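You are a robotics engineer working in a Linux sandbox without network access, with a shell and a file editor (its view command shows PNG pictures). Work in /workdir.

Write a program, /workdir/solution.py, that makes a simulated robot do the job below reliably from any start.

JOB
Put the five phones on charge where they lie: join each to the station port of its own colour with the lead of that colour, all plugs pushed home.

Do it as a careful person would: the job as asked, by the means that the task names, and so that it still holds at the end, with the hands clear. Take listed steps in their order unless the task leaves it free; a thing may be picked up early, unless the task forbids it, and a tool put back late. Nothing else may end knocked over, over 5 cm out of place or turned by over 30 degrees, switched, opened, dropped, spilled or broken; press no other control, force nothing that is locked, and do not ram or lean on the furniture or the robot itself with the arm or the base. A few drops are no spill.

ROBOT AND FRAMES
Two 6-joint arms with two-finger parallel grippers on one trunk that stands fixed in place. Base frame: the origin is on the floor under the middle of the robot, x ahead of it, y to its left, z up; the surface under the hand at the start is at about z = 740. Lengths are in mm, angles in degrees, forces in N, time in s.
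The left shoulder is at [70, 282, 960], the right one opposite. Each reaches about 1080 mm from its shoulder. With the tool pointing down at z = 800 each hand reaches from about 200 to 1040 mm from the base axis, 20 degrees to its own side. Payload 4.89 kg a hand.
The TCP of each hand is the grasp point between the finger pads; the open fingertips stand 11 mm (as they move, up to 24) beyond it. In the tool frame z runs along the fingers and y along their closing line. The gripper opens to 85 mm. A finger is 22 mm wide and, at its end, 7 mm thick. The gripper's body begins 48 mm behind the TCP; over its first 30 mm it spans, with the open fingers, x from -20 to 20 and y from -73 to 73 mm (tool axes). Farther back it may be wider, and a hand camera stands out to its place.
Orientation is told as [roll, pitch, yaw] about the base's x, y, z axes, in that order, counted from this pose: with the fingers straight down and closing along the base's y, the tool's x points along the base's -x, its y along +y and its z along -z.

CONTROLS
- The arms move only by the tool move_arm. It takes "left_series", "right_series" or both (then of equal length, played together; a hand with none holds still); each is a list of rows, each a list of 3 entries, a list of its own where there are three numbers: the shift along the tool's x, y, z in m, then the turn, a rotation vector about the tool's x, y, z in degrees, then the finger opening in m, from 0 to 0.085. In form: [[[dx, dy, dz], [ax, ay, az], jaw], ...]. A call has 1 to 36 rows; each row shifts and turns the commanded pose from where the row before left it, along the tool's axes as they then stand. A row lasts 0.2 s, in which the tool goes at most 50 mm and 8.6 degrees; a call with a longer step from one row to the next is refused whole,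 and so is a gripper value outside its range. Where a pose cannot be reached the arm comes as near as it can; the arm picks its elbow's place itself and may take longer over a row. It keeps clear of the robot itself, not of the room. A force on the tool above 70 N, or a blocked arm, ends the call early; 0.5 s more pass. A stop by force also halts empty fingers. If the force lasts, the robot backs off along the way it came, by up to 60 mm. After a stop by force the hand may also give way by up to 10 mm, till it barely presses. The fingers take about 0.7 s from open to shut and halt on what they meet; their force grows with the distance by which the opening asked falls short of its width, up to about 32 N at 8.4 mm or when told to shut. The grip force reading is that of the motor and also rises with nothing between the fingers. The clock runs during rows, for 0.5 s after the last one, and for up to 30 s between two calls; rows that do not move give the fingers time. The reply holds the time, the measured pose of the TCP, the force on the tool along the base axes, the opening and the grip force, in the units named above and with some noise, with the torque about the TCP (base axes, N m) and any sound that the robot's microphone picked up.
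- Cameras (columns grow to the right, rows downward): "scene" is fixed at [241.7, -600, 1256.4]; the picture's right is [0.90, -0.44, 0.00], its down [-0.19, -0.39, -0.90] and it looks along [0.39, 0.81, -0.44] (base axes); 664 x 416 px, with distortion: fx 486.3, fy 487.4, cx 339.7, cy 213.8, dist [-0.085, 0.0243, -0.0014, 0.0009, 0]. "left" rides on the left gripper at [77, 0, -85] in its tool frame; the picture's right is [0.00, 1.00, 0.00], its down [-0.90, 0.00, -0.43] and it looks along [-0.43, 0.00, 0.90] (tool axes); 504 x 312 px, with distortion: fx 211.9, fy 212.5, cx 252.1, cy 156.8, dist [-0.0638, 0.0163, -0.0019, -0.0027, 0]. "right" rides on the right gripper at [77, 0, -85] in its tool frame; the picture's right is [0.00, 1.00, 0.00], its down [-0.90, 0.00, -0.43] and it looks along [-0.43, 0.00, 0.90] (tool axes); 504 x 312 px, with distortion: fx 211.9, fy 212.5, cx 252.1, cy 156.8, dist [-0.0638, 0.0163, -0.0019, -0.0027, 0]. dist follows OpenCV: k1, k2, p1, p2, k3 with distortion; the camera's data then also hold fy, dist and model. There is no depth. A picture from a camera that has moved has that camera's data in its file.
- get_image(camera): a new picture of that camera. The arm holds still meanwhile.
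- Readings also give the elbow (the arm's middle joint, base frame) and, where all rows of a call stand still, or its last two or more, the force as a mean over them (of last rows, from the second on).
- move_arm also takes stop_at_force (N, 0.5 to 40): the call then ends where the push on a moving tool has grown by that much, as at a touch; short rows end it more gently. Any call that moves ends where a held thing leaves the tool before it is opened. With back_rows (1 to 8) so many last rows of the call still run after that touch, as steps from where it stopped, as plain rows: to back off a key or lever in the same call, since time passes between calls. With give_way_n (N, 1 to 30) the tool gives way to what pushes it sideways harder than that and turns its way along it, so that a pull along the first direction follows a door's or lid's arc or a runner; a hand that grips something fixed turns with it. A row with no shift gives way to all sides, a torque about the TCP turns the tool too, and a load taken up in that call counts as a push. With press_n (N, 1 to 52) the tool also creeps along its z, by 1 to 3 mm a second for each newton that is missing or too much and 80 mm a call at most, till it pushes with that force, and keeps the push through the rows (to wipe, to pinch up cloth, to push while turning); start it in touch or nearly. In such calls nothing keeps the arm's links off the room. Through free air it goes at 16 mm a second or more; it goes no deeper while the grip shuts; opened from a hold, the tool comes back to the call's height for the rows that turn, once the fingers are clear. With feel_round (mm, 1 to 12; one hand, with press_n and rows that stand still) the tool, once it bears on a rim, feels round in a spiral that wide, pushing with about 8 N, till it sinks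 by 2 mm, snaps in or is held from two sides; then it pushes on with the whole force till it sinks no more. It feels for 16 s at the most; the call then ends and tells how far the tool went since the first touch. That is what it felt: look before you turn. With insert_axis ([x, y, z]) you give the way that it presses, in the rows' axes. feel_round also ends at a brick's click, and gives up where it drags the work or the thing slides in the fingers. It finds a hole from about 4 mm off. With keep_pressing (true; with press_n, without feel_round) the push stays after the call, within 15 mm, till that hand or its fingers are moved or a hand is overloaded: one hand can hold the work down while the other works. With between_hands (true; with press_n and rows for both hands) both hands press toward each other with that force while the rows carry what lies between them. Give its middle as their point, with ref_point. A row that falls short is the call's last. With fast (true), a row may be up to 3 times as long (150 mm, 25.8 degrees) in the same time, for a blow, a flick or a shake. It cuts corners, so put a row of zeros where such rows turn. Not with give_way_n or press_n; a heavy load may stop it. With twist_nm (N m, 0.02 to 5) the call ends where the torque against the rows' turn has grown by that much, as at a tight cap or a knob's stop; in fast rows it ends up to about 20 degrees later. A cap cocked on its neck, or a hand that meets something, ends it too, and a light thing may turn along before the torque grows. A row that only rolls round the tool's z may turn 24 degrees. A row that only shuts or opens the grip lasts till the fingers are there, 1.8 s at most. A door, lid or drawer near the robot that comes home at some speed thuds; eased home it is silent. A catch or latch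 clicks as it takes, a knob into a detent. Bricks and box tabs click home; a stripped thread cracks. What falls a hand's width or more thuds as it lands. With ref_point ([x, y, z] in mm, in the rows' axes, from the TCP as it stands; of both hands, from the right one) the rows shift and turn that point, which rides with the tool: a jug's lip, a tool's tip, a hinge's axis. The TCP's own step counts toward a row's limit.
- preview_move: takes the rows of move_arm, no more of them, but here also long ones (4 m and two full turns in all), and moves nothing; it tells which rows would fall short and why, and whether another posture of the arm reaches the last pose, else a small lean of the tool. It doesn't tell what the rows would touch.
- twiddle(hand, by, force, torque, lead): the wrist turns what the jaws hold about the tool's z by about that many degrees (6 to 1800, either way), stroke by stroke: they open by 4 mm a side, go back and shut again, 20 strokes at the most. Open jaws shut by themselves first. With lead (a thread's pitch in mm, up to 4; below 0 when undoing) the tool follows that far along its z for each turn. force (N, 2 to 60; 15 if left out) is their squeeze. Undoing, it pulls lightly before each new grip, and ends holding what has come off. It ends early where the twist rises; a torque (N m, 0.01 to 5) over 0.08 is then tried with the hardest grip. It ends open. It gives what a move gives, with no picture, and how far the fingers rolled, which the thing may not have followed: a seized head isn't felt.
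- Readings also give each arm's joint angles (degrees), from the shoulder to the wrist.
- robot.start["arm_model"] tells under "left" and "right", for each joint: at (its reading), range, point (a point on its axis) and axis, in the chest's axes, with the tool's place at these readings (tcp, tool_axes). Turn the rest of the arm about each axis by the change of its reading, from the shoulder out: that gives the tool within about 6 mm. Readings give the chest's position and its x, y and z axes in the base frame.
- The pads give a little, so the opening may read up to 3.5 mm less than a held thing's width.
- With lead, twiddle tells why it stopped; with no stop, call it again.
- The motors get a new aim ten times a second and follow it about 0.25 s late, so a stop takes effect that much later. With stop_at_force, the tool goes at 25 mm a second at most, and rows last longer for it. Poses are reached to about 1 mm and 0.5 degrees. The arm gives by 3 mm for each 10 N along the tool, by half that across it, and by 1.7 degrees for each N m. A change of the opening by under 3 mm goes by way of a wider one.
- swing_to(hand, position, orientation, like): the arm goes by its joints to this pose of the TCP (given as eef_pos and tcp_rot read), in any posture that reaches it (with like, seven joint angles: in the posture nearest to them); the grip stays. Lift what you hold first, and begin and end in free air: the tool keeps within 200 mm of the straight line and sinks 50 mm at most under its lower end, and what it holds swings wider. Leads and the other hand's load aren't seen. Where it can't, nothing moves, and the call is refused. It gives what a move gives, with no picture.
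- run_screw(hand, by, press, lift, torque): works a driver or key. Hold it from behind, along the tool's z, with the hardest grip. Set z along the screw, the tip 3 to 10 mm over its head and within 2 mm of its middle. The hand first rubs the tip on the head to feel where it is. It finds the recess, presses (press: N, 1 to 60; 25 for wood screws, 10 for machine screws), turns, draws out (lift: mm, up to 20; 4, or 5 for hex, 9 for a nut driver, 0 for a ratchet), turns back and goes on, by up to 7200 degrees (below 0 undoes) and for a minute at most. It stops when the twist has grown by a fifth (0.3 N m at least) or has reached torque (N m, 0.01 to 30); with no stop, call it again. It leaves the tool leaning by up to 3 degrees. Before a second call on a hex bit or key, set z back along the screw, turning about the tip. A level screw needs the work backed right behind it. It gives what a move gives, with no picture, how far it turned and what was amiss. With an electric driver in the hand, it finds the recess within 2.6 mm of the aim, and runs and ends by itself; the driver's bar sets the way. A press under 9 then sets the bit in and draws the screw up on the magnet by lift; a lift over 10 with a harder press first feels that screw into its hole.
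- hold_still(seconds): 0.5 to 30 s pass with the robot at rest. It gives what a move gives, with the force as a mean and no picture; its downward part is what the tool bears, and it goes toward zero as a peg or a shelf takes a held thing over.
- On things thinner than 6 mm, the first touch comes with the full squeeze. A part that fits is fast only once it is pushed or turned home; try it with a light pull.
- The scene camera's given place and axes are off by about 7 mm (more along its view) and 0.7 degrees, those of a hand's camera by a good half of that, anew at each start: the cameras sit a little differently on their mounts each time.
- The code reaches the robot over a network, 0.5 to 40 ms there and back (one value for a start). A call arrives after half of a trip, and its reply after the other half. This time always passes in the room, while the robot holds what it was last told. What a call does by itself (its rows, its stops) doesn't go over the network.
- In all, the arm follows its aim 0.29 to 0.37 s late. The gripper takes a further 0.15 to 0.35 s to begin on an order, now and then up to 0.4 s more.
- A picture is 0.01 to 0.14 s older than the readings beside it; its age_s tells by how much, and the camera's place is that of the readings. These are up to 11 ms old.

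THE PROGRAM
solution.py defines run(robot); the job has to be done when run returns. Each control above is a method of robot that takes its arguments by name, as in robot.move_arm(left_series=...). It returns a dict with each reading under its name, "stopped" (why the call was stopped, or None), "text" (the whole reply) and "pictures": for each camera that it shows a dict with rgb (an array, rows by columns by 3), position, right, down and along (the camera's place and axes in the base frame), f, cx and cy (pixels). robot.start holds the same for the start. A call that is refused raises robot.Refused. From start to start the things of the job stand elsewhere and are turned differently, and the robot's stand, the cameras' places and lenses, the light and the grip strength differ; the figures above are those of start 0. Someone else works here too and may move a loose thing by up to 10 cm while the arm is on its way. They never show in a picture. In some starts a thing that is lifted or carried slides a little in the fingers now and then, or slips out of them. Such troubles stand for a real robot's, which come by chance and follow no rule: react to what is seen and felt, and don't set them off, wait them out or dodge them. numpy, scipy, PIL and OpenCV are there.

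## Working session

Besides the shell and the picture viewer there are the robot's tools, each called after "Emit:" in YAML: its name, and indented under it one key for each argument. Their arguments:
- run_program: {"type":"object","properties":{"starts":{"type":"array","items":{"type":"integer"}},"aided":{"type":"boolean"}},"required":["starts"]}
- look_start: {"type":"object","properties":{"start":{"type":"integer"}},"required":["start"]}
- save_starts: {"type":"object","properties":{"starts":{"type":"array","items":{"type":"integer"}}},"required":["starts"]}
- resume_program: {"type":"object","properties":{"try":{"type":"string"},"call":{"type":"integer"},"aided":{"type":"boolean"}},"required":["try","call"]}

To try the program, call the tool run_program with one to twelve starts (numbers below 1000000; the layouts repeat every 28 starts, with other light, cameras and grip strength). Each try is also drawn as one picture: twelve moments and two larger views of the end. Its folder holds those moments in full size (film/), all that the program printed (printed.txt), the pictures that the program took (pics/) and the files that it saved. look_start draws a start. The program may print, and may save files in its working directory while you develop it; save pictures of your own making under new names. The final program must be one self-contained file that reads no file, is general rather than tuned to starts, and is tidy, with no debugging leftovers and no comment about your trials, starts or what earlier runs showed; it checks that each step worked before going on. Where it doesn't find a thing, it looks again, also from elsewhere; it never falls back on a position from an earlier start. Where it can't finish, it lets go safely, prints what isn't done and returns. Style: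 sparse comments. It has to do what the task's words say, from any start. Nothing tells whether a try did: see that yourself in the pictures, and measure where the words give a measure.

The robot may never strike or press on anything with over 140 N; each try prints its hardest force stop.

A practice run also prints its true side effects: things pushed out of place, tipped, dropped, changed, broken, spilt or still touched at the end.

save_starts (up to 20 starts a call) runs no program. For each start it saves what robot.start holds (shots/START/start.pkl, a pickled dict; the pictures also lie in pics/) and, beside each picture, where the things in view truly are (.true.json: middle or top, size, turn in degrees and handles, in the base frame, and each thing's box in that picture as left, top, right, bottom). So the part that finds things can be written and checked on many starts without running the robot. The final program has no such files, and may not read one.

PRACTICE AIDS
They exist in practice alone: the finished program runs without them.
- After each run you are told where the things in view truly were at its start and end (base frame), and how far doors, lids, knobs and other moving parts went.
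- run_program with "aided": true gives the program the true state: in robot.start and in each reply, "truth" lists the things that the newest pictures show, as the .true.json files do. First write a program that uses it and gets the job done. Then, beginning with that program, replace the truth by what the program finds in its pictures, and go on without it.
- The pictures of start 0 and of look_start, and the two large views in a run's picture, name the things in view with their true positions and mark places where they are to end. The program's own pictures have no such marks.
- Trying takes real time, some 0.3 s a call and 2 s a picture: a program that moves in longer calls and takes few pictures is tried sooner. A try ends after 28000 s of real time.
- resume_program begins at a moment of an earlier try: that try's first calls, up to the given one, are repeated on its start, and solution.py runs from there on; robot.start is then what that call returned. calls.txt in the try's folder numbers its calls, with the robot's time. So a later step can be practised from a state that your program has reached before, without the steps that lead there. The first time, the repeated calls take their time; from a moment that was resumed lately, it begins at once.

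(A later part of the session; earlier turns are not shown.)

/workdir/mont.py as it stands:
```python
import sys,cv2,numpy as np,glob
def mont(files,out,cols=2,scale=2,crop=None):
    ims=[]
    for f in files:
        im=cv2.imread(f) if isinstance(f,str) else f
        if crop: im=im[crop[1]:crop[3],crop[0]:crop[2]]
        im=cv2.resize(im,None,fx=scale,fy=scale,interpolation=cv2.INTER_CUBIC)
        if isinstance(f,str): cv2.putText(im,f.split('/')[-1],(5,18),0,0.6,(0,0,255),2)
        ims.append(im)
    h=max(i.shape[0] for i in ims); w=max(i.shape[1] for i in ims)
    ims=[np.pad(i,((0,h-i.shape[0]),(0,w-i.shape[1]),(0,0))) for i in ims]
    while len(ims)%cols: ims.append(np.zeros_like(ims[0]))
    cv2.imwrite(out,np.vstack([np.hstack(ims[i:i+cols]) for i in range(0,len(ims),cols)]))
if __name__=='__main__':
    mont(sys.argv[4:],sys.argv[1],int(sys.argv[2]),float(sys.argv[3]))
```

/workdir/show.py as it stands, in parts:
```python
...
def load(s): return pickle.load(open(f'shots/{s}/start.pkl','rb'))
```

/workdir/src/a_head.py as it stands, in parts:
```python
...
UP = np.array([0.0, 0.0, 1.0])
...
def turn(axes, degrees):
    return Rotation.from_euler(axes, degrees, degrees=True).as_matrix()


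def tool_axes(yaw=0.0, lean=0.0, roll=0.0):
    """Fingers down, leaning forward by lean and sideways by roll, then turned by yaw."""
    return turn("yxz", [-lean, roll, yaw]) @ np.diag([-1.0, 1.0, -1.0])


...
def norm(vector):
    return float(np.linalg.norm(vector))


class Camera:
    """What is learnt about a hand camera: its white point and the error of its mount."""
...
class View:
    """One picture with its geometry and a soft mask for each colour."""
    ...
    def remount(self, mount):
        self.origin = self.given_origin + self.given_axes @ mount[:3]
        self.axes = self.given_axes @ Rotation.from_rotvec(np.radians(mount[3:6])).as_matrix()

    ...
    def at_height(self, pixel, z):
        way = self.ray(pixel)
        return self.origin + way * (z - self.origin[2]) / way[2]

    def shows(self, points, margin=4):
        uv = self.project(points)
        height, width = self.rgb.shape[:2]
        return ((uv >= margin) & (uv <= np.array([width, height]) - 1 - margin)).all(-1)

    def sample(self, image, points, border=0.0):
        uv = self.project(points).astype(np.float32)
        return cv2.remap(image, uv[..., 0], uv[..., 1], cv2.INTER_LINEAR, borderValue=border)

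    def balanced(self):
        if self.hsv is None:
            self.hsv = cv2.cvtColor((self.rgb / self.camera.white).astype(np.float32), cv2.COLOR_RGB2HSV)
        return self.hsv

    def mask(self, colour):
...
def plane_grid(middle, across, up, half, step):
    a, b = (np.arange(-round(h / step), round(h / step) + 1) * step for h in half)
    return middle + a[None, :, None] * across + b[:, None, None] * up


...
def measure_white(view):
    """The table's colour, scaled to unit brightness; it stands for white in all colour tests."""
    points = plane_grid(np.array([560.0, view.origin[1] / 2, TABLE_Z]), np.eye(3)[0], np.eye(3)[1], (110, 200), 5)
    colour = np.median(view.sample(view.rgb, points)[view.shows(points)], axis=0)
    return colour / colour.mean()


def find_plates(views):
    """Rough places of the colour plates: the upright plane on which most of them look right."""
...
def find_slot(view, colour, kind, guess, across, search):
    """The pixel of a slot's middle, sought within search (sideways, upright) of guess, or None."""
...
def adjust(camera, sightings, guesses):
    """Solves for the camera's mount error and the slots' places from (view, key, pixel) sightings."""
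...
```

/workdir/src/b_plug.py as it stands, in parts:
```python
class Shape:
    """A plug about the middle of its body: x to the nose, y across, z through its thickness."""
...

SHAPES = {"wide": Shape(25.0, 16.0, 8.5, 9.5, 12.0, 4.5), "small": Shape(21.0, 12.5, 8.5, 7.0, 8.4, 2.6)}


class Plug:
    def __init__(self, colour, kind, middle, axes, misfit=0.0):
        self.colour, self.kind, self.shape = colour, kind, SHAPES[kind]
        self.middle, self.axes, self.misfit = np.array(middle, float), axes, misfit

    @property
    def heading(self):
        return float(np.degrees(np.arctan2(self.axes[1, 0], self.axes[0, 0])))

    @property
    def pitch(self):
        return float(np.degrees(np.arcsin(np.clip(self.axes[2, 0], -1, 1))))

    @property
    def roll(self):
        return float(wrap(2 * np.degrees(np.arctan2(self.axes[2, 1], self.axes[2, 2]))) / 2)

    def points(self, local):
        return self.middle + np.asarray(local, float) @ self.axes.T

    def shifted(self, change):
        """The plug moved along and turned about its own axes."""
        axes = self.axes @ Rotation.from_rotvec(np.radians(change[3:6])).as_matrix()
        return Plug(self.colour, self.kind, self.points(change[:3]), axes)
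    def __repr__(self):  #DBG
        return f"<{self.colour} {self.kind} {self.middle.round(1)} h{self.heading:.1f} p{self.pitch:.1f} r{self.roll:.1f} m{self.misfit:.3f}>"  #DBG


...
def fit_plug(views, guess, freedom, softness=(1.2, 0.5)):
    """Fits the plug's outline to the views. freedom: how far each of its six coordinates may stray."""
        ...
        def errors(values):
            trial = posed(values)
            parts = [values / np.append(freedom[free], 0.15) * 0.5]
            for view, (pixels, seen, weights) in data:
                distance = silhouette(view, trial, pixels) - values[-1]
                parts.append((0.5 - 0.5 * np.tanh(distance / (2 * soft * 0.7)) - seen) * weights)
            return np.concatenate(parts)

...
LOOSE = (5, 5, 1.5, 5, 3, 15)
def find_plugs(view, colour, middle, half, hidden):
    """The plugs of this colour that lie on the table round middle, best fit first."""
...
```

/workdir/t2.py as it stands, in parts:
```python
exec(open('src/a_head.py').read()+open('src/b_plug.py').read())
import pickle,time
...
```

```bash
cd /workdir; python3 - <<'E'
s=open('src/b_plug.py').read()
s=s.replace('Shape(25.0, 16.0, 8.5, 9.5, 12.0, 4.5), "small": Shape(21.0, 12.5, 8.5, 7.0, 8.4, 2.6)','Shape(25.0, 15.6, 8.3, 9.5, 12.0, 4.5), "small": Shape(21.0, 12.0, 8.3, 7.0, 8.4, 2.6)')
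s=s.replace('pixels) - values[-1]','pixels) - COLOUR_BLEED - values[-1]')
s=s.replace('\n\nclass Plug:','COLOUR_BLEED = 0.4\n\n\nclass Plug:',1)
open('src/b_plug.py','w').write(s)
E
cat > src/c_arm.py <<'E'


CAMERA_PLACE, CAMERA_WAY = np.array([77.0, 0.0, -85.0]), np.array([-0.43, 0.0, 0.903])


def fingertip_reach(opening):
    return float(np.interp(opening, [0, 15, 30, 50, 70, 85], [24.0, 24.0, 23.5, 21.0, 16.5, 11.0]))


class Arm:
    """One hand, moved by poses in the base frame (mm)."""

    def __init__(self, robot, side):
        self.robot, self.side, self.camera = robot, side, Camera()
        self.read(robot.start)
        self.jaw = 85.0
        self.aim, self.aim_axes, self.doubt = self.position, self.axes, 0.1

    def read(self, reply):
        self.reply, self.stopped = reply, reply.get("stopped")
        self.position = np.array(reply[self.side + "_eef_pos"], float)
        self.axes = turn("xyz", reply[self.side + "_tcp_rot"]) @ tool_axes()
        self.force = np.array(reply.get(self.side + "_mean force") or reply[self.side + "_force"], float)
        self.width = float(reply[self.side + "_width"])

    def play(self, rows, **options):
        """Runs rows and keeps track of the commanded pose, from which the next rows count."""
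        self.read(self.robot.move_arm(**{self.side + "_series": rows}, **options))
        log("  %s %d rows %s -> %s %s F%s w%.1f t%.1f %s %s" % (self.side[0], len(rows), options or "", self.position, self.reply[self.side + "_tcp_rot"], self.force, self.width, self.reply["clock"], self.stopped or "", extra(self.reply)))  #DBG
        if self.stopped or "press_n" in options or "give_way_n" in options:
            self.aim, self.aim_axes, self.doubt = self.position, self.axes, 3.0
            return
        for shift, twist, _ in rows:
            self.aim = self.aim + self.aim_axes @ shift * 1000
            self.aim_axes = self.aim_axes @ Rotation.from_rotvec(twist, degrees=True).as_matrix()
        if norm(self.position - self.aim) > 8:
            self.doubt = 9.0
        elif norm(self.force) > 2.5:
            return
        gain = self.doubt / (self.doubt + 1)
        self.aim = self.aim + gain * (self.position - self.aim)
        error = Rotation.from_matrix(self.aim_axes.T @ self.axes).as_rotvec()
        self.aim_axes = self.aim_axes @ Rotation.from_rotvec(gain * error).as_matrix()
        self.doubt = gain + 0.02

    def still(self, count):
        return [[[0.0] * 3, [0.0] * 3, self.jaw / 1000] for _ in range(count)]

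    def rows_through(self, poses, step):
        rows, place, axes = [], self.aim, self.aim_axes
        for goal, goal_axes in poses:
            goal_axes = axes if goal_axes is None else goal_axes
            twist = Rotation.from_matrix(axes.T @ goal_axes).as_rotvec(degrees=True)
            count = int(np.ceil(max(norm(goal - place) / step, norm(twist) / min(8.0, 0.4 * step + 2), 1e-6)))
            for k in range(count):
                now = axes @ Rotation.from_rotvec(twist * k / count, degrees=True).as_matrix()
                rows.append([(now.T @ (goal - place) / count / 1000).tolist(), (twist / count).tolist(), self.jaw / 1000])
            place, axes = goal, goal_axes
        return rows

    def follow(self, poses, jaw=None, step=40.0, rest=0, **options):
        """Goes through (position, axes) poses in straight lines; says whether nothing stopped it."""
        if jaw is not None:
            self.jaw = float(jaw)
        rows = self.rows_through([(np.array(p, float), a) for p, a in poses], step) + self.still(rest)
        for k in range(0, len(rows), 36):
            self.play(rows[k:k + 36], **options)
            if self.stopped:
                return False
        return True

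    def move(self, position, axes=None, **options):
        return self.follow([(position, axes)], **options)

    def grip(self, jaw, rest=3):
        self.jaw = float(jaw)
        self.play(self.still(rest))

    def look(self):
        picture = self.robot.get_image(camera=self.side)["pictures"][self.side]
        record(self, picture)  #DBG
        return View(picture, self.camera)


def viewpoint(target, distance, yaw=0.0, lean=0.0, roll=0.0):
    """The hand's pose from which its camera looks straight at target."""
    axes = tool_axes(yaw, lean, roll)
    return target - axes @ (CAMERA_WAY * distance + CAMERA_PLACE), axes
E
cat > src/dbg.py <<'E'


import pickle, time
np.set_printoptions(precision=2, suppress=True, linewidth=170)
SHOTS = []
def log(*a): print(*a)
KNOWN = ('clock', 'left_', 'right_', 'chest', 'left joints', 'right joints', 'stopped')
def extra(reply): return ' | '.join(l for l in reply['text'].split('\n') if not l.startswith(KNOWN))
def record(arm, picture):
    SHOTS.append(dict(side=arm.side, picture=picture, position=arm.position, axes=arm.axes, width=arm.width, mount=arm.camera.mount.copy(), white=arm.camera.white, clock=arm.reply['clock']))
    log('  shot', len(SHOTS) - 1, arm.side)
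def dump(**k):
    pickle.dump(dict(shots=SHOTS, **k), open('shots.pkl', 'wb'))
E
cat > src/d_survey.py <<'E'


class Station:
    """The ten slots, as measured by the hand that serves each."""

    def __init__(self, slots):
        self.slots = dict(slots)
        ports = np.array([place for (_, kind), place in slots.items() if kind == "wide"])
        self.middle = ports.mean(0)
        slope = np.polyfit(ports[:, 1], ports[:, 0], 1)[0] if len(ports) > 1 else 0.0
        self.heading = -float(np.degrees(np.arctan(slope)))
        self.axes = turn("z", self.heading)
        self.inward, self.across = self.axes[:, 0], self.axes[:, 1]


def sight_slots(views, guesses, across, search):
    sightings = []
    for view in views:
        view.remount(view.camera.mount)
        for key, guess in guesses.items():
            pixel = find_slot(view, *key, guess, across, search) if view.shows(guess) else None
            if pixel is not None:
                sightings.append((view, key, pixel))
    return sightings


def find_phone(views, colour, middle, across):
    """A rough place of the phone's slot, from the middle of its coloured end."""
    grid = plane_grid(middle, across, UP, (420, 12), 1.0)
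    found = []
    for view in views:
        band = view.sample(view.mask(colour), grid)
        scores = cv2.matchTemplate(band, np.ones((11, 66), np.float32) / 726, cv2.TM_CCORR)
        row, column = np.unravel_index(np.argmax(scores), scores.shape)
        if scores[row, column] > 0.6:
            guess = grid[12, column + 33]
            pixel = find_slot(view, colour, "small", guess, across, (22, 12))
            if pixel is not None:
                found.append(view.at_height(pixel, middle[2]))
    return np.median(found, axis=0) if found else None


def survey(arm, plates, own):
    """Pictures the ports in own from several sides; gives the slots' places and trues the camera."""
    ys = [plates[colour][1] for colour in own]
    x, z = np.mean(list(plates.values()), axis=0)[[0, 2]]
    low, high = min(ys), max(ys) + 62
    stops = [(low, -25, 28, 0), (low, 0, 42, 0), ((low + high) / 2, 0, 30, 30), ((low + high) / 2, 0, 12, 0),
             ((low + high) / 2, 0, 30, -30), (high, 0, 42, 0), (high, 25, 28, 0)]
    views = []
    for y, yaw, lean, roll in stops if arm.side == "right" else stops[::-1]:
        arm.move(*viewpoint(np.array([x, y, z + 28]), 200, yaw, lean, roll), rest=1)
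        views.append(arm.look())
    across = np.eye(3)[1]
    guesses = {(colour, "wide"): place for colour, place in plates.items()}
    found, error = adjust(arm.camera, sight_slots(views, guesses, across, (14, 10)), guesses)
    guesses.update(found)
    for view in views:
        view.remount(arm.camera.mount)
    ends = np.mean(list(found.values()), axis=0) + [-PHONE_OVERHANG, 0, PHONE_RISE - PLATE_RISE]
    for colour in HUES:
        place = find_phone(views, colour, ends, across)
        if place is not None:
            guesses[colour, "small"] = place
    sightings = sight_slots(views, guesses, across, (4, 4))
    found, error = adjust(arm.camera, sightings, guesses)
    counts = {key: sum(k == key for _, k, _ in sightings) for key in found}
    log(arm.side, "mount", arm.camera.mount, "rms %.3f" % error)  #DBG
    for key in found: log("    ", key, found[key], counts[key])  #DBG
    return {key: place for key, place in found.items() if counts[key] >= 3}
E
cat > src/x1.py <<'E'


def grasp_pose(plug, lean, front):
    axes = tool_axes(plug.heading, lean)
    way = turn("z", plug.heading)[:, 0]
    reach = 24.0
    corner = plug.middle + way * (plug.shape.length / 2 - front)
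    tcp = corner - axes @ np.array([-11.0, 0, reach])
    tcp[2] = TABLE_Z + 0.8 - (axes @ np.array([11.0, 0, reach]))[2]
    return tcp, axes


def run(robot):
    try:
        work(robot)
    finally:
        dump()

def work(robot):
    arms = {side: Arm(robot, side) for side in HANDS}
    views = []
    for side, y in (("left", 300), ("right", -60)):
        arm = arms[side]
        arm.camera.white = measure_white(View(robot.start["pictures"][side], arm.camera))
        arm.move([580, y, 960], tool_axes(0, 32), rest=1)
        views.append(arm.look())
    plates = find_plates(views)
    log(plates)
    order = sorted(plates, key=lambda c: plates[c][1])
    arms["left"].move([520, 380, 1000], tool_axes())
    arm = arms["right"]
    slots = survey(arm, plates, order[:3])
    st = Station(slots)
    hid = lambda v, g: g[..., 0] > st.middle[0] - 2
    for colour, kind in (("orange", "wide"), ("orange", "small"), ("blue", "wide"), ("blue", "small")):
        port = slots[colour, "wide"]
        mid = np.array([port[0] - 100, port[1] + 40, TABLE_Z])
        arm.move(*viewpoint(mid, 240, 0, 0), jaw=85, rest=1)
        plugs = find_plugs(arm.look(), colour, mid, (150, 200), hid)
        log(plugs)
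        plug = [p for p in plugs if p.kind == kind][0]
        front = 8 if kind == "wide" else 4
        tcp, axes = grasp_pose(plug, 10, front)
        arm.move(tcp - axes[:, 2] * 35, axes, jaw=plug.shape.width + 14, rest=1)
        plug = fit_plug([arm.look()], plug, LOOSE); log(plug)
        tcp, axes = grasp_pose(plug, 10, front)
        arm.move(tcp, axes, step=10, stop_at_force=4)
        arm.grip(0, 4)
        def inhand():
            v = arm.look()
            g = Plug(colour, kind, arm.position + arm.axes @ hold[0], arm.axes @ hold[1])
            f = fit_plug([v], g, (5, 1, 5, 0, 10, 0), (0.8, 0.5)); f2 = fit_plug([v], g, (5, 1, 0, 0, 0, 0), (0.8, 0.5))
            log('   in hand', g, f, (f.middle - g.middle) @ g.axes, (f2.middle - g.middle) @ g.axes, f2.misfit)
        m = arm.axes.T @ (np.array([*plug.middle[:2], TABLE_Z + 4.25]) - arm.position); m[1] = 0
        hold = (m, tool_axes(0, 10).T)
        log('hold', m); inhand()
        arm.move(arm.aim + UP * 30, step=10, rest=1); inhand()
        slot = slots[colour, kind]
        A = st.axes @ hold[1].T
        def tcp_at(gap): return slot - st.inward * (gap + plug.shape.tip) - A @ hold[0]
        arm.follow([(tcp_at(25), A), (tcp_at(5), A)], step=15, rest=3); inhand()
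        log('err', arm.position - tcp_at(5))
        arm.move(tcp_at(-plug.shape.nose - 3), step=1.0, stop_at_force=6, rest=3)
        log('err', arm.position - tcp_at(0)); inhand()
        for i in range(2):
            arm.move(arm.aim + st.inward * 6, step=1.0, stop_at_force=10, rest=3)
            log('err', arm.position - tcp_at(0))
        inhand()
        arm.grip(plug.shape.width + 14); inhand()
        arm.move(arm.aim - arm.axes[:, 2] * 40, step=15, rest=1); arm.look()
        arm.move(arm.aim + UP * 40); robot.get_image(camera="scene")
E
cat > build.py <<'E'
import sys
parts=['a_head','dbg','b_plug','c_arm','d_survey']+sys.argv[1:]
open('solution.py','w').write(''.join(open(f'src/{p}.py').read() for p in parts))
E
python3 build.py x1; python3 -c "import solution"
```

```text
(no output)
```

Emit:
run_program:
  starts: [3]

```text
start 3: the program crashed; ended at 56 s after 50 calls; force stops 0; side effects: ch orange c is still touched; picture: runs/006_start3/film.png
truly, at the start (base frame, mm): red charging lead middle [686.0, 284.0, 742.0]; small red plug middle [753.0, 355.0, 744.0], turned -59.0 degrees; wide red plug middle [772.0, 306.0, 744.0], turned -59.0 degrees; green charging lead middle [675.0, 178.0, 742.0]; small green plug middle [757.0, 203.0, 744.0], turned -91.0 degrees; wide green plug middle [770.0, 172.0, 744.0], turned -83.0 degrees; yellow charging lead middle [692.0, 75.0, 742.0]; small yellow plug middle [786.0, 86.0, 744.0], turned -100.0 degrees; wide yellow plug middle [776.0, 33.0, 744.0], turned -100.0 degrees; orange charging lead middle [637.0, -55.0, 742.0]; small orange plug middle [723.0, -16.0, 744.0], turned -82.0 degrees; wide orange plug middle [730.0, -69.0, 744.0], turned -82.0 degrees; blue charging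 lead middle [674.0, -183.0, 742.0]; small blue plug middle [760.0, -147.0, 744.0], turned -84.0 degrees; wide blue plug middle [766.0, -201.0, 744.0], turned -84.0 degrees; red cased phone middle [888.0, 354.0, 809.0], turned -90.0 degrees
truly, at the end (base frame, mm): red charging lead middle [686.0, 284.0, 742.0]; small red plug middle [753.0, 355.0, 744.0], turned -59.0 degrees; wide red plug middle [772.0, 306.0, 744.0], turned -59.0 degrees; green charging lead middle [675.0, 178.0, 742.0]; small green plug middle [757.0, 203.0, 744.0], turned -91.0 degrees; wide green plug middle [770.0, 172.0, 744.0], turned -83.0 degrees; yellow charging lead middle [692.0, 75.0, 742.0]; small yellow plug middle [786.0, 86.0, 744.0], turned -100.0 degrees; wide yellow plug middle [776.0, 33.0, 744.0], turned -100.0 degrees; orange charging lead middle [692.0, -77.0, 757.0]; small orange plug middle [738.0, -5.0, 774.0], turned -60.0 degrees; wide orange plug middle [804.0, -80.0, 771.0], turned -90.0 degrees; blue charging lead middle [674.0, -183.0, 742.0]; small blue plug middle [760.0, -147.0, 744.0], turned -84.0 degrees; wide blue plug middle [766.0, -201.0, 744.0], turned -84.0 degrees; blue cased phone middle [887.0, -18.0, 809.0], turned -90.0 degrees
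10} -> [791.1 -79.8 793.1] [-0.4, -9.2, -0.1] F[ 2.4 -0.1  1. ] w16.5 t41.4 stopped in row 5 (right hand): the force on the tool changed by as much as was asked; the commanded pose now lies on the row's line, as far along as the tool got 
err [ 5.32  0.15 -0.05]
  shot 15 right
   in hand <orange wide [802.4 -80.  770.8] h-0.2 p-0.8 r-0.4 m0.000> <orange wide [785.9 -79.3 790.7] h0.4 p52.8 r-0.7 m0.038> [-16.82   0.5   19.61] [ 1.84  0.85 -0.  ] 0.15043101028793462
  r 3 rows  -> [790.9 -79.8 792.7] [-0.4, -9.3, -0.1] F[ 0.47 -0.01  0.2 ] w29.2 t43.5  
  shot 16 right
   in hand <orange wide [802.3 -80.  770.4] h-0.2 p-0.7 r-0.4 m0.000> <orange wide [765.7 -79.6 809.7] h5.6 p86.1 r-5.8 m0.094> [-37.07   0.05  38.86] [7.72 0.56 0.  ] 0.15248088990412564
  r 4 rows  -> [783.3 -79.7 832.3] [-0.4, -9.4, -0.1] F[-0.6  0.3  0.2] w29.2 t45.3  
  shot 17 right
  r 1 rows  -> [784.2 -76.9 871.8] [-0.4, -9.4, -0.1] F[ 0.5  0.4 -0.4] w29.2 t46.2  
  r 4 rows  -> [695.  -38.1 872.1] [-0.1, -0.3, -0.1] F[0.4 0.3 0.4] w85.3 t47.6  
  shot 18 right
[<orange small [738.   -4.4 744.2] h30.4 p0.0 r0.0 m0.016>, <orange small [829.  -85.7 744.2] h3.4 p0.0 r0.0 m0.043>]
  r 5 rows  -> [724.9 -11.7 800.7] [0.2, -10.1, 30.3] F[ 0.3 -0.4  0. ] w26.5 t50.4  
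  shot 19 right
<orange small [737.8  -4.5 744. ] h30.3 p-0.6 r-0.3 m0.010>
  r 4 rows {'stop_at_force': 4} -> [730.   -9.7 766.7] [0.2, -10.1, 30.2] F[ 0.1  0.1 -0.2] w26.5 t52.6  
  r 4 rows  -> [730.   -9.8 766.7] [0.2, -10.1, 30.2] F[-0.01 -0.12 -0.12] w12.4 t54.6  
hold [-5.36  0.   23.76]
  shot 20 right
   in hand <orange small [738.1  -5.  744.2] h30.2 p0.1 r0.2 m0.000> <orange small [742.   -2.  739.1] h30.2 p4.3 r0.2 m0.013> [ 4.79  0.6  -5.19] [-0.81  0.53  0.  ] 0.016248114966680036
  r 4 rows  -> [730.   -9.7 796.7] [0.2, -10.1, 30.2] F[-0.4  0.3 -0.5] w12.4 t56.4  
  shot 21 right
   in hand <orange small [738.1  -4.9 774.2] h30.2 p0.1 r0.2 m0.000> <orange small [739.2  -3.7 772.5] h30.2 p-1.5 r0.2 m0.019> [ 1.52  0.46 -1.75] [-0.4   0.45 -0.  ] 0.021388148043062095
Traceback (most recent call last):
  File "solution.py", line 544, in run
    work(robot)
    ~~~~^^^^^^^
  File "solution.py", line 587, in work
    slot = slots[colour, kind]
           ~~~~~^^^^^^^^^^^^^^
KeyError: ('orange', 'small')
```

```bash
cd /workdir; sed -i 's/self.stopped or "", extra/(self.stopped or "")[:75], extra/' src/c_arm.py; grep -v shot runs/006_start3/printed.txt | head -62 | cut -c1-230; cat > shots.py <<'E'
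import pickle,sys,cv2,numpy as np
from mont import mont
def shots(run): return pickle.load(open(f'runs/{run}/shots.pkl','rb'))['shots']
def sm(run,idx,out='v/a.png',cols=3,scale=1.3,crop=None):
    S=shots(run); ims=[]
    for i in idx:
        im=np.ascontiguousarray(S[i]['picture']['rgb'][...,::-1])
        if crop: im=im[crop[1]:crop[3],crop[0]:crop[2]]
        im=cv2.resize(im,None,fx=scale,fy=scale,interpolation=cv2.INTER_CUBIC); cv2.putText(im,str(i),(5,18),0,0.6,(0,0,255),2); ims.append(im)
    mont(ims,out,cols,1)
if __name__=='__main__':
    a=sys.argv; crop=eval(a[5]) if len(a)>5 else None
    sm(a[1],eval(a[2]),'v/a.png',int(a[3]),float(a[4]),crop)
E
python3 shots.py 006_start3 "[11,12,13,14,15,16,20,21]" 4 4 "(192,140,312,270)"; cp v/a.png v/b.png;  python3 shots.py 006_start3 "[2,3,4,7,17,18]" 3 1.2
```

```text
  l 6 rows  -> [578.7 301.8 959.4] [0.3, -32.0, 0.0] F[-0.1  0.   0.3] w85.0 t1.9  
  r 6 rows  -> [580.1 -58.8 959.4] [0.0, -32.0, -0.2] F[ 0.3 -0.1  0.5] w85.4 t3.8  
{'red': array([824., 170., 772.]), 'orange': array([824., -78., 772.]), 'yellow': array([824., 294., 772.]), 'green': array([824.,  46., 772.]), 'blue': array([ 824., -202.,  772.])}
  l 5 rows  -> [518.4 381.2 998. ] [0.1, -0.1, 0.0] F[-0.4 -0.9 -1.2] w85.0 t6.4  
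  r 8 rows  -> [ 777.  -180.2  879.4] [0.0, -27.9, -24.9] F[ 0.5 -0.2  0. ] w85.4 t8.7  
  r 5 rows  -> [ 753.6 -202.9  864.8] [0.0, -42.1, -0.1] F[-0.7  0.1  0.3] w85.4 t10.3  
  r 6 rows  -> [769.1 -85.1 867.6] [33.5, -25.5, -16.0] F[-0.8 -0.3  0.2] w85.4 t12.2  
  r 6 rows  -> [794.7 -47.  891. ] [0.2, -12.1, 0.0] F[ 0.  -0.4  0.7] w85.4 t14.1  
  r 6 rows  -> [768.5  -7.9 867.4] [-33.5, -25.8, 16.1] F[ 0.5 -0.4 -0.6] w85.4 t16.0  
  r 6 rows  -> [753.  107.6 865.3] [-0.4, -42.1, 0.1] F[0.4 0.5 0.3] w85.4 t17.9  
  r 5 rows  -> [775.7  85.1 880.2] [0.2, -27.9, 25.1] F[-0.5  0.1 -0.9] w85.4 t19.6  
right mount [-1.08 -2.28 -2.87  0.11 -0.04  0.05] rms 0.098
     ('blue', 'small') [809.1  -17.69 807.86] 5
     ('blue', 'wide') [ 819.48 -204.07  770.98] 5
     ('green', 'small') [809.27 106.29 808.03] 4
     ('green', 'wide') [819.64  44.08 770.79] 5
     ('orange', 'small') [ 809.63 -141.64  807.51] 2
     ('orange', 'wide') [819.42 -79.97 771.02] 6
     ('red', 'wide') [819.68 168.18 770.79] 4
     ('yellow', 'small') [805.39 230.15 807.79] 1
     ('yellow', 'wide') [819.73 292.27 770.85] 1
  r 6 rows  -> [692.5 -40.1 873. ] [0.0, 0.1, 0.1] F[0.2 0.5 0.4] w85.4 t22.9  
[<orange wide [729.2 -69.4 744.2] h8.1 p0.0 r0.0 m0.012>, <orange small [723.1 -15.8 744.2] h8.0 p0.0 r0.0 m0.015>]
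  r 4 rows  -> [712.  -71.1 801.1] [0.1, -9.9, 8.0] F[-1.   0.7  0.2] w29.5 t26.0  
<orange wide [729.  -69.3 743.7] h8.0 p-2.5 r-1.5 m0.007>
  r 4 rows {'stop_at_force': 4} -> [717.6 -71.5 766.5] [0.1, -9.9, 8.0] F[0.2 0.5 0.2] w29.5 t28.3  
  r 4 rows  -> [717.6 -71.5 766.4] [0.1, -9.9, 8.0] F[-0.1   0.13  0.03] w16.5 t30.4  
hold [-7.62  0.   23.81]
   in hand <orange wide [729.1 -69.8 744.2] h8.0 p-0.1 r0.1 m0.000> <orange wide [731.2 -69.  742.1] h8.0 p-2.4 r0.1 m0.022> [ 2.18  0.52 -2.13] [-0.34  0.53  0.  ] 0.02521381887247509
  r 4 rows  -> [717.6 -70.6 796.4] [0.1, -9.9, 8.0] F[-0.6  0.6  0.3] w16.5 t32.0  
   in hand <orange wide [729.1 -68.9 774.2] h8.0 p-0.1 r0.1 m0.000> <orange wide [726.5 -68.7 776.9] h8.0 p-4.5 r0.1 m0.030> [-2.53  0.62  2.66] [0.33 0.72 0.  ] 0.038006107587402686
  r 8 rows  -> [779.9 -79.7 792.7] [-0.2, -10.2, 0.0] F[-0.08 -0.06  0.1 ] w16.5 t34.5  
   in hand <orange wide [791.6 -79.8 770.6] h-0.0 p0.2 r-0.2 m0.000> <orange wide [786.3 -79.1 777.7] h-0.0 p7.6 r-0.2 m0.098> [-5.26  0.63  7.11] [ 3.18  0.89 -0.  ] 0.09780276610041978
err [-0.88  0.24 -0.45]
  r 21 rows {'stop_at_force': 6} -> [788.5 -79.7 792.5] [-0.3, -10.1, -0.1] F[ 3.7  0.1 -0.9] w16.5 t37.6 stopped in row 11 (right hand): the force on the tool changed by as much as was asked; the commanded pose now lies on the ro
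err [ 2.72  0.25 -0.65]
   in hand <orange wide [800.2 -79.8 770.4] h-0.2 p0.1 r-0.3 m0.000> <orange wide [790.9 -79.2 782. ] h0.1 p43.7 r-0.4 m0.044> [-9.21  0.57 11.66] [2.07 0.8  0.  ] 0.10125550633753978
  r 9 rows {'stop_at_force': 10} -> [790.  -79.8 792.8] [-0.3, -9.6, -0.1] F[ 0.5 -0.1 -0.4] w16.5 t39.8 stopped in row 7 (right hand): the force on the tool changed by as much as was asked; the commanded pose now lies on the row'
err [ 4.22  0.15 -0.35]
  r 9 rows {'stop_at_force': 10} -> [791.1 -79.8 793.1] [-0.4, -9.2, -0.1] F[ 2.4 -0.1  1. ] w16.5 t41.4 stopped in row 5 (right hand): the force on the tool changed by as much as was asked; the commanded pose now lies on the row'
err [ 5.32  0.15 -0.05]
   in hand <orange wide [802.4 -80.  770.8] h-0.2 p-0.8 r-0.4 m0.000> <orange wide [785.9 -79.3 790.7] h0.4 p52.8 r-0.7 m0.038> [-16.82   0.5   19.61] [ 1.84  0.85 -0.  ] 0.15043101028793462
  r 3 rows  -> [790.9 -79.8 792.7] [-0.4, -9.3, -0.1] F[ 0.47 -0.01  0.2 ] w29.2 t43.5  
   in hand <orange wide [802.3 -80.  770.4] h-0.2 p-0.7 r-0.4 m0.000> <orange wide [765.7 -79.6 809.7] h5.6 p86.1 r-5.8 m0.094> [-37.07   0.05  38.86] [7.72 0.56 0.  ] 0.15248088990412564
  r 4 rows  -> [783.3 -79.7 832.3] [-0.4, -9.4, -0.1] F[-0.6  0.3  0.2] w29.2 t45.3  
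  r 1 rows  -> [784.2 -76.9 871.8] [-0.4, -9.4, -0.1] F[ 0.5  0.4 -0.4] w29.2 t46.2  
  r 4 rows  -> [695.  -38.1 872.1] [-0.1, -0.3, -0.1] F[0.4 0.3 0.4] w85.3 t47.6  
[<orange small [738.   -4.4 744.2] h30.4 p0.0 r0.0 m0.016>, <orange small [829.  -85.7 744.2] h3.4 p0.0 r0.0 m0.043>]
  r 5 rows  -> [724.9 -11.7 800.7] [0.2, -10.1, 30.3] F[ 0.3 -0.4  0. ] w26.5 t50.4  
<orange small [737.8  -4.5 744. ] h30.3 p-0.6 r-0.3 m0.010>
  r 4 rows {'stop_at_force': 4} -> [730.   -9.7 766.7] [0.2, -10.1, 30.2] F[ 0.1  0.1 -0.2] w26.5 t52.6  
  r 4 rows  -> [730.   -9.8 766.7] [0.2, -10.1, 30.2] F[-0.01 -0.12 -0.12] w12.4 t54.6  
hold [-5.36  0.   23.76]
   in hand <orange small [738.1  -5.  744.2] h30.2 p0.1 r0.2 m0.000> <orange small [742.   -2.  739.1] h30.2 p4.3 r0.2 m0.013> [ 4.79  0.6  -5.19] [-0.81  0.53  0.  ] 0.016248114966680036
  r 4 rows  -> [730.   -9.7 796.7] [0.2, -10.1, 30.2] F[-0.4  0.3 -0.5] w12.4 t56.4  
   in hand <orange small [738.1  -4.9 774.2] h30.2 p0.1 r0.2 m0.000> <orange small [739.2  -3.7 772.5] h30.2 p-1.5 r0.2 m0.019> [ 1.52  0.46 -1.75] [-0.4   0.45 -0.  ] 0.021388148043062095
Traceback (most recent call last):
  File "solution.py", line 544, in run
```

View /workdir/v/b.png

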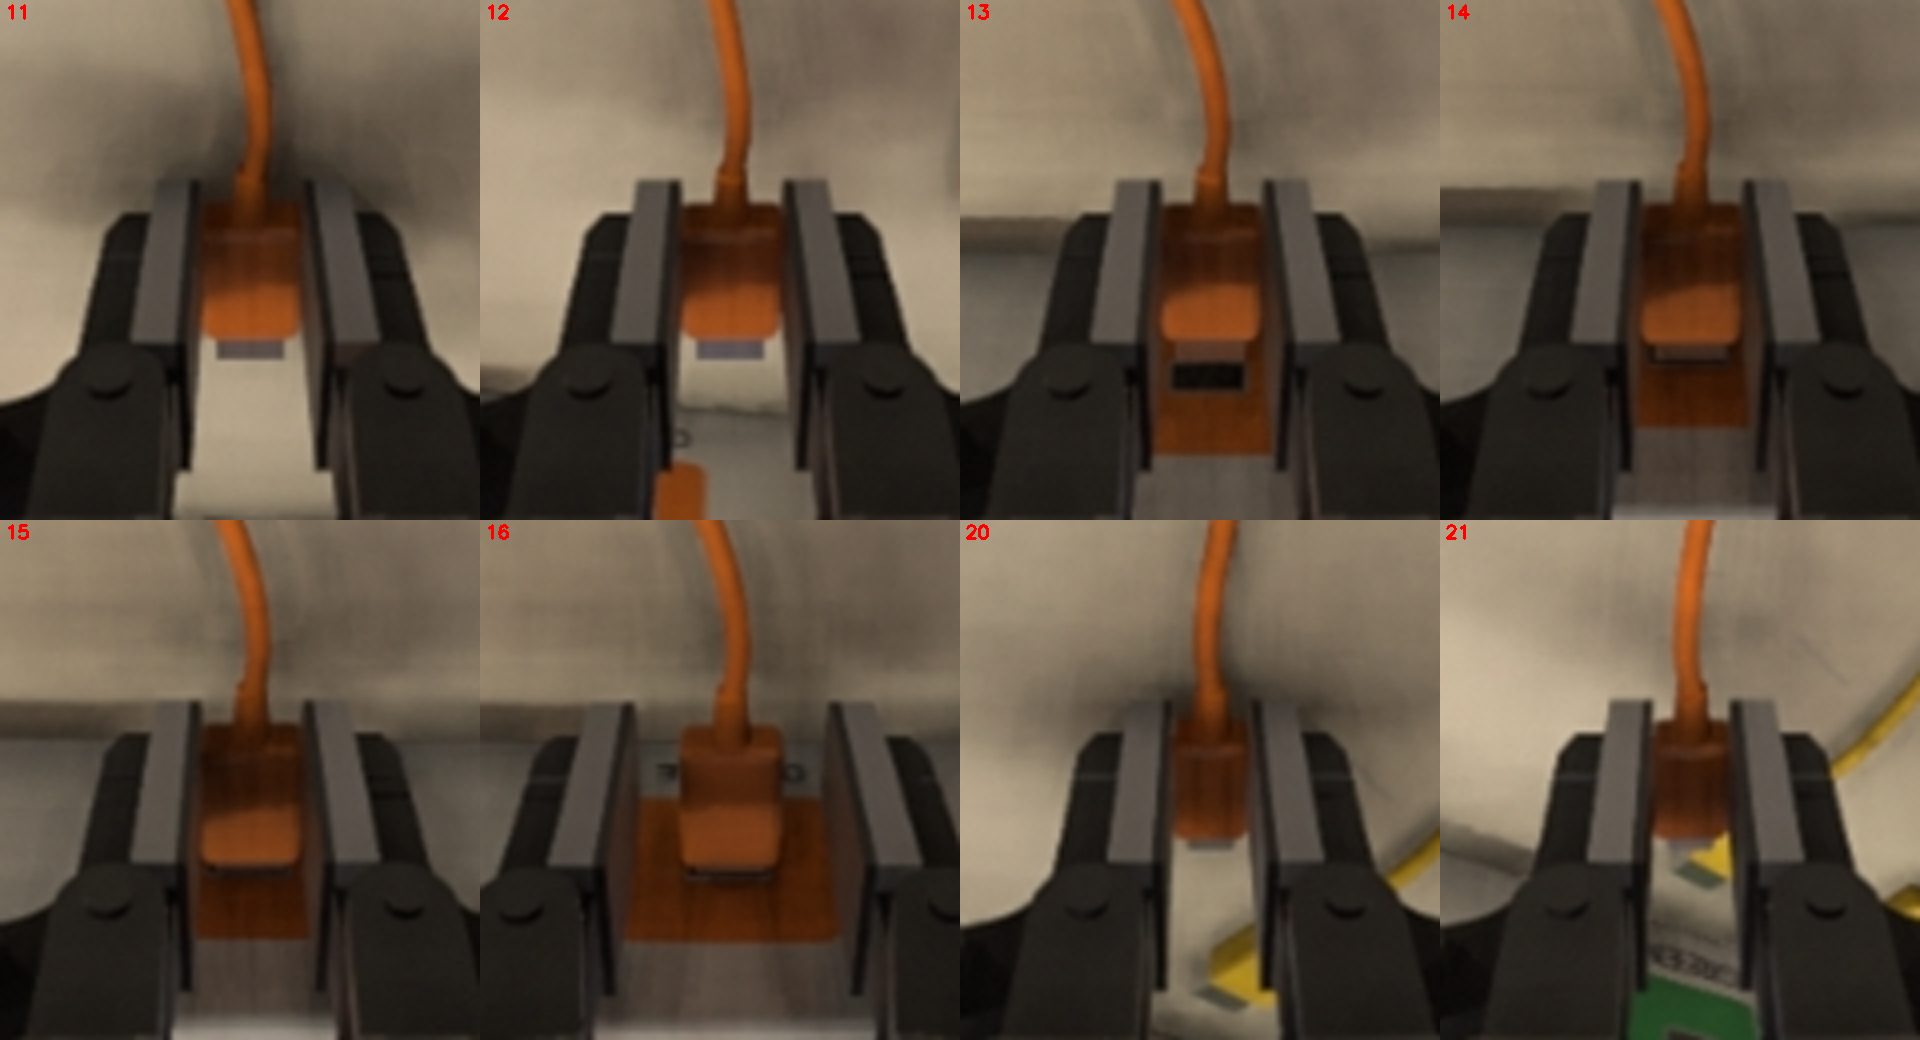

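View /workdir/v/a.png

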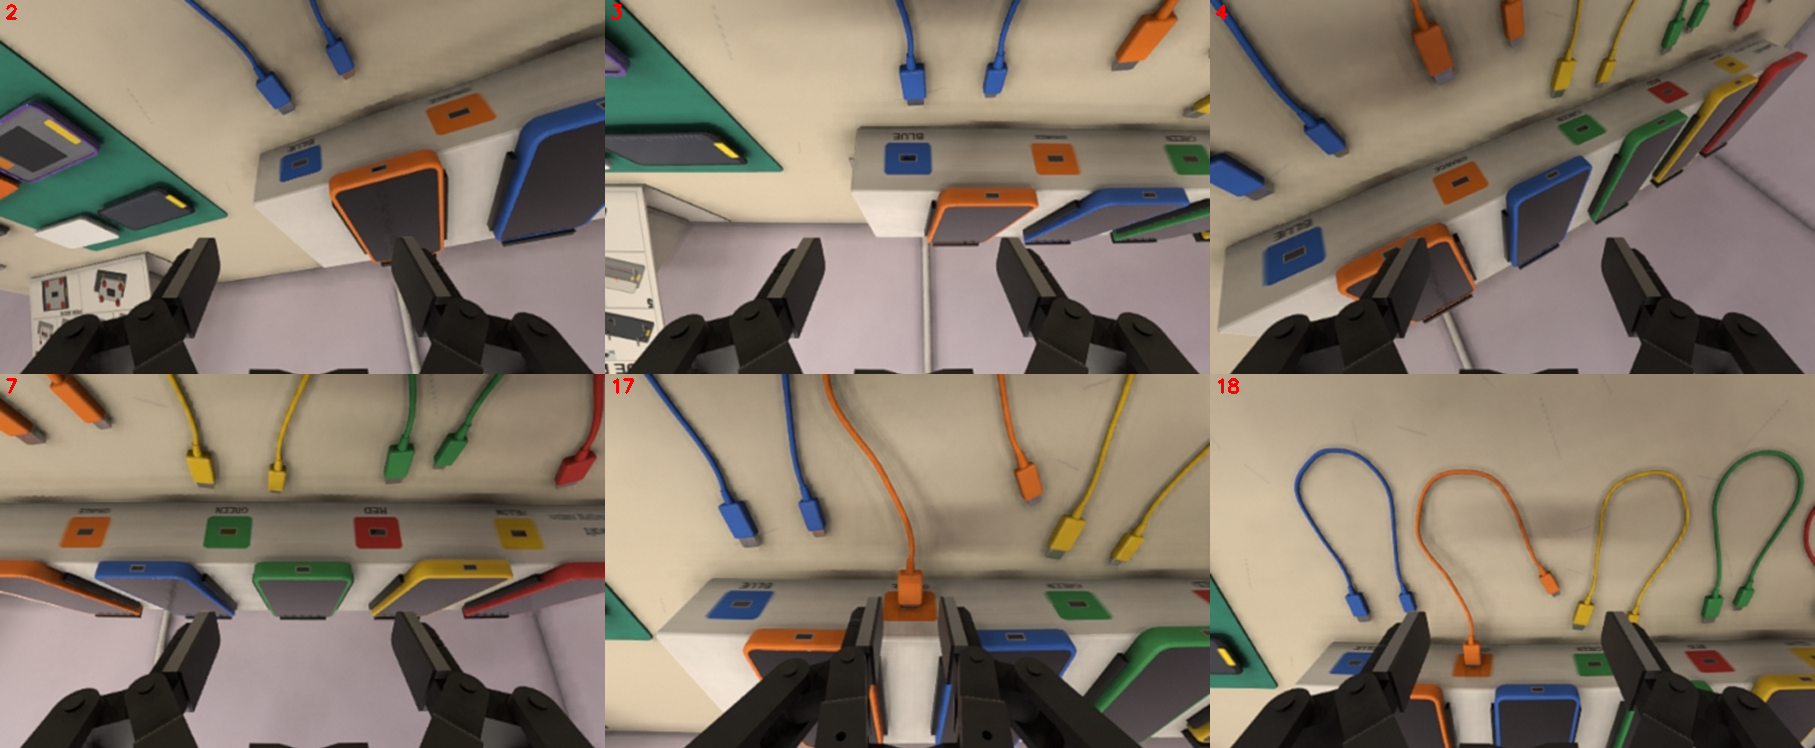

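```bash
cd /workdir; sed -n 28,38p runs/006_start3/calls.txt; cat > src/x2.py <<'E'


def run(robot):
    arm = Arm(robot, 'right'); arm.jaw = 0
    arm.camera.white=np.ones(3)
    for i in range(22):
        arm.play(arm.rows_through([(arm.aim + np.array([1.0 if i>1 else 2.0,0,0]), None)], 5) + arm.still(2))
        if arm.force[0] < -30: break
    arm.look()
    for i in range(16):
        arm.play(arm.rows_through([(arm.aim + np.array([-1.,0,0]), None)], 5) + arm.still(2))
    dump()
E
python3 build.py x2
```

```text
28 32.1 s get_image
29 34.5 s move_arm
30 34.6 s get_image
31 37.6 s move_arm
32 37.6 s get_image
33 39.8 s move_arm
34 41.4 s move_arm
35 41.4 s get_image
36 43.5 s move_arm
37 43.5 s get_image
38 45.3 s move_arm
```

Emit:
resume_program:
  try: "006_start3"
  call: 29

```text
start 3: the program ran to its end; ended at 82 s after 39 calls; force stops 0; side effects: ch orange a is still touched; picture: runs/007_start3/film.png
truly, at the start (base frame, mm): red charging lead middle [686.0, 284.0, 742.0]; small red plug middle [753.0, 355.0, 744.0], turned -59.0 degrees; wide red plug middle [772.0, 306.0, 744.0], turned -59.0 degrees; green charging lead middle [675.0, 178.0, 742.0]; small green plug middle [757.0, 203.0, 744.0], turned -91.0 degrees; wide green plug middle [770.0, 172.0, 744.0], turned -83.0 degrees; yellow charging lead middle [692.0, 75.0, 742.0]; small yellow plug middle [786.0, 86.0, 744.0], turned -100.0 degrees; wide yellow plug middle [776.0, 33.0, 744.0], turned -100.0 degrees; orange charging lead middle [637.0, -55.0, 742.0]; small orange plug middle [723.0, -16.0, 744.0], turned -82.0 degrees; wide orange plug middle [730.0, -69.0, 744.0], turned -82.0 degrees; blue charging lead middle [674.0, -183.0, 742.0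]; small blue plug middle [760.0, -147.0, 744.0], turned -84.0 degrees; wide blue plug middle [766.0, -201.0, 744.0], turned -84.0 degrees; red cased phone middle [888.0, 354.0, 809.0], turned -90.0 degrees
truly, at the end (base frame, mm): red charging lead middle [686.0, 284.0, 742.0]; small red plug middle [753.0, 355.0, 744.0], turned -59.0 degrees; wide red plug middle [772.0, 306.0, 744.0], turned -59.0 degrees; green charging lead middle [675.0, 178.0, 742.0]; small green plug middle [757.0, 203.0, 744.0], turned -91.0 degrees; wide green plug middle [770.0, 172.0, 744.0], turned -83.0 degrees; yellow charging lead middle [692.0, 75.0, 742.0]; small yellow plug middle [786.0, 86.0, 744.0], turned -100.0 degrees; wide yellow plug middle [776.0, 33.0, 744.0], turned -100.0 degrees; orange charging lead middle [692.0, -79.0, 748.0]; small orange plug middle [740.0, -3.0, 744.0], turned -57.0 degrees; wide orange plug middle [801.0, -80.0, 770.0], turned -90.0 degrees; blue charging lead middle [674.0, -183.0, 742.0]; small blue plug middle [760.0, -147.0, 744.0], turned -84.0 degrees; wide blue plug middle [766.0, -201.0, 744.0], turned -84.0 degrees; orange cased phone middle [887.0, -142.0, 809.0], turned -90.0 degrees
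0.2, -9.7, 0.1] F[-8.46 -1.13  3.08] w16.6 t48.3  
  r 3 rows  -> [792.9 -80.  793.5] [-0.3, -9.7, 0.0] F[-7.75 -1.12  3.  ] w16.6 t49.5  
  r 3 rows  -> [793.7 -79.8 793.5] [-0.3, -9.6, 0.1] F[-8.23 -1.16  3.09] w16.6 t50.8  heard: snap
  r 3 rows  -> [794.6 -79.9 793.5] [-0.3, -9.7, 0.0] F[-9.46 -1.25  3.92] w16.6 t52.0  
  r 3 rows  -> [794.8 -79.9 793.7] [-0.3, -9.4, 0.1] F[-13.73  -1.25   4.26] w16.6 t53.3  
  r 3 rows  -> [794.8 -80.  793.7] [-0.3, -9.3, 0.1] F[-17.26  -1.18   5.59] w16.6 t54.5  
  r 3 rows  -> [794.9 -80.  793.7] [-0.3, -9.2, 0.1] F[-20.46  -1.41   6.69] w16.6 t55.8  
  r 3 rows  -> [795.2 -79.6 793.2] [-0.4, -9.0, 0.1] F[-23.46  -2.77   6.78] w16.6 t57.0  
  r 3 rows  -> [795.3 -79.6 793.2] [-0.4, -8.9, 0.1] F[-23.86  -2.97   6.15] w16.6 t58.3  
  r 3 rows  -> [795.6 -79.6 792.9] [-0.4, -8.7, 0.1] F[-25.49  -2.52   6.71] w16.6 t59.5  
  r 3 rows  -> [796.1 -79.8 792.7] [-0.3, -8.6, 0.1] F[-27.41  -1.93   6.22] w16.6 t60.8  
  r 3 rows  -> [796.9 -79.5 792. ] [-0.4, -8.5, 0.1] F[-27.72  -3.78   6.49] w16.6 t62.0  
  shot 0 right
  r 3 rows  -> [796.9 -79.5 791.9] [-0.4, -8.6, 0.1] F[-25.21  -2.22   5.28] w16.6 t63.4  
  r 3 rows  -> [796.8 -79.5 791.9] [-0.4, -8.7, 0.1] F[-22.4   -2.16   4.63] w16.6 t64.6  
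  r 3 rows  -> [796.8 -79.5 791.9] [-0.4, -8.7, 0.1] F[-19.05  -2.4    2.57] w16.6 t65.8  
  r 3 rows  -> [796.7 -79.5 791.8] [-0.4, -9.0, 0.0] F[-17.49  -2.89   3.53] w16.6 t67.1  
  r 3 rows  -> [796.6 -79.6 791.7] [-0.3, -9.2, 0.1] F[-10.31  -1.29  -0.03] w16.6 t68.4  
  r 3 rows  -> [796.6 -79.6 791.7] [-0.3, -9.2, 0.1] F[-10.43  -1.16   0.39] w16.6 t69.6  
  r 3 rows  -> [796.5 -79.6 791.6] [-0.3, -9.3, 0.1] F[-7.3  -1.06 -0.74] w16.6 t70.9  
  r 3 rows  -> [796.1 -79.8 791.7] [-0.2, -9.5, 0.2] F[-3.02  1.26 -1.61] w16.6 t72.1  
  r 3 rows  -> [796.  -79.8 791.6] [-0.2, -9.8, 0.1] F[-0.5   0.04 -0.26] w16.6 t73.4  
  r 3 rows  -> [795.9 -79.8 791.6] [-0.2, -9.9, 0.1] F[ 3.28 -0.27 -2.49] w16.6 t74.6  
  r 3 rows  -> [795.6 -79.9 791.5] [-0.1, -10.1, 0.2] F[ 7.06  2.11 -3.26] w16.6 t75.9  
  r 3 rows  -> [795.  -80.  791.1] [-0.1, -10.1, 0.1] F[ 7.97  1.56 -3.48] w16.6 t77.1  
  r 3 rows  -> [794.2 -80.3 791.2] [-0.1, -10.1, 0.1] F[ 7.99  1.13 -3.83] w16.6 t78.4  
  r 3 rows  -> [793.3 -80.5 791.2] [-0.1, -10.1, 0.1] F[ 8.16  1.29 -4.15] w16.6 t79.6  
  r 3 rows  -> [792.7 -80.5 791. ] [-0.1, -10.1, 0.1] F[ 8.37  1.63 -4.07] w16.6 t80.9  
  r 3 rows  -> [790.4 -80.3 791.1] [-0.1, -9.9, 0.1] F[ 6.04  1.79 -3.12] w16.6 t82.1
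```

```bash
cd /workdir; head -12 runs/007_start3/printed.txt; cat > t3.py <<'E'
exec(open('src/a_head.py').read()+open('src/b_plug.py').read())
from shots import *
S=shots('006_start3'); cam=Camera(); cam.mount=S[-1]['mount']; cam.white=S[-1]['white']
ims=[]
for i,c,y in ((2,'orange',-142),(3,'orange',-142),(5,'orange',-142),(5,'blue',-18),(7,'green',106),(7,'yellow',230)):
    v=View(S[i]['picture'],cam); g=plane_grid(np.array([809.3,y,808]),np.eye(3)[1],-UP,(16,10),.1)
    ims.append(np.vstack([v.sample(v.rgb,g)[...,::-1],np.repeat(v.sample(v.mask(c),g)[...,None]*255,3,2),np.repeat(v.sample(v.balanced()[...,1].copy(),g)[...,None]*255,3,2)]).astype(np.uint8))
mont(ims,'v/a.png',6,1)
E
python3 t3.py
```

```text
  r 3 rows  -> [782.7 -80.1 792.9] [-0.2, -9.9, 0.1] F[-0.34  0.1   0.09] w16.6 t35.8  
  r 3 rows  -> [784.6 -79.8 793. ] [-0.2, -9.9, 0.1] F[ 0.04 -0.03  0.03] w16.6 t37.0  
  r 3 rows  -> [785.7 -79.8 793.3] [-0.2, -10.0, 0.1] F[-0.59  0.33  1.19] w16.6 t38.2  
  r 3 rows  -> [786.3 -79.9 793.4] [-0.2, -10.0, 0.1] F[-1.4   0.53  2.66] w16.6 t39.5  
  r 3 rows  -> [787.3 -79.8 793.1] [-0.2, -10.0, 0.1] F[-2.99 -0.06  2.75] w16.6 t40.8  
  r 3 rows  -> [788.3 -79.5 793.4] [-0.2, -9.8, 0.0] F[-5.53 -1.27  2.9 ] w16.6 t42.0  
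  r 3 rows  -> [789.2 -79.7 793.5] [-0.3, -9.8, 0.0] F[-6.92 -2.36  2.86] w16.6 t43.3  
  r 3 rows  -> [789.2 -79.7 793.5] [-0.3, -9.8, 0.0] F[-6.89 -2.5   3.09] w16.6 t44.5  
  r 3 rows  -> [789.9 -79.8 793.4] [-0.3, -9.7, 0.0] F[-9.48 -1.66  3.11] w16.6 t45.8  
  r 3 rows  -> [790.3 -79.8 793.4] [-0.3, -9.6, 0.0] F[-10.26  -1.6    3.56] w16.6 t47.0  
  r 3 rows  -> [792.1 -79.8 793.6] [-0.2, -9.7, 0.1] F[-8.46 -1.13  3.08] w16.6 t48.3  
  r 3 rows  -> [792.9 -80.  793.5] [-0.3, -9.7, 0.0] F[-7.75 -1.12  3.  ] w16.6 t49.5  
```

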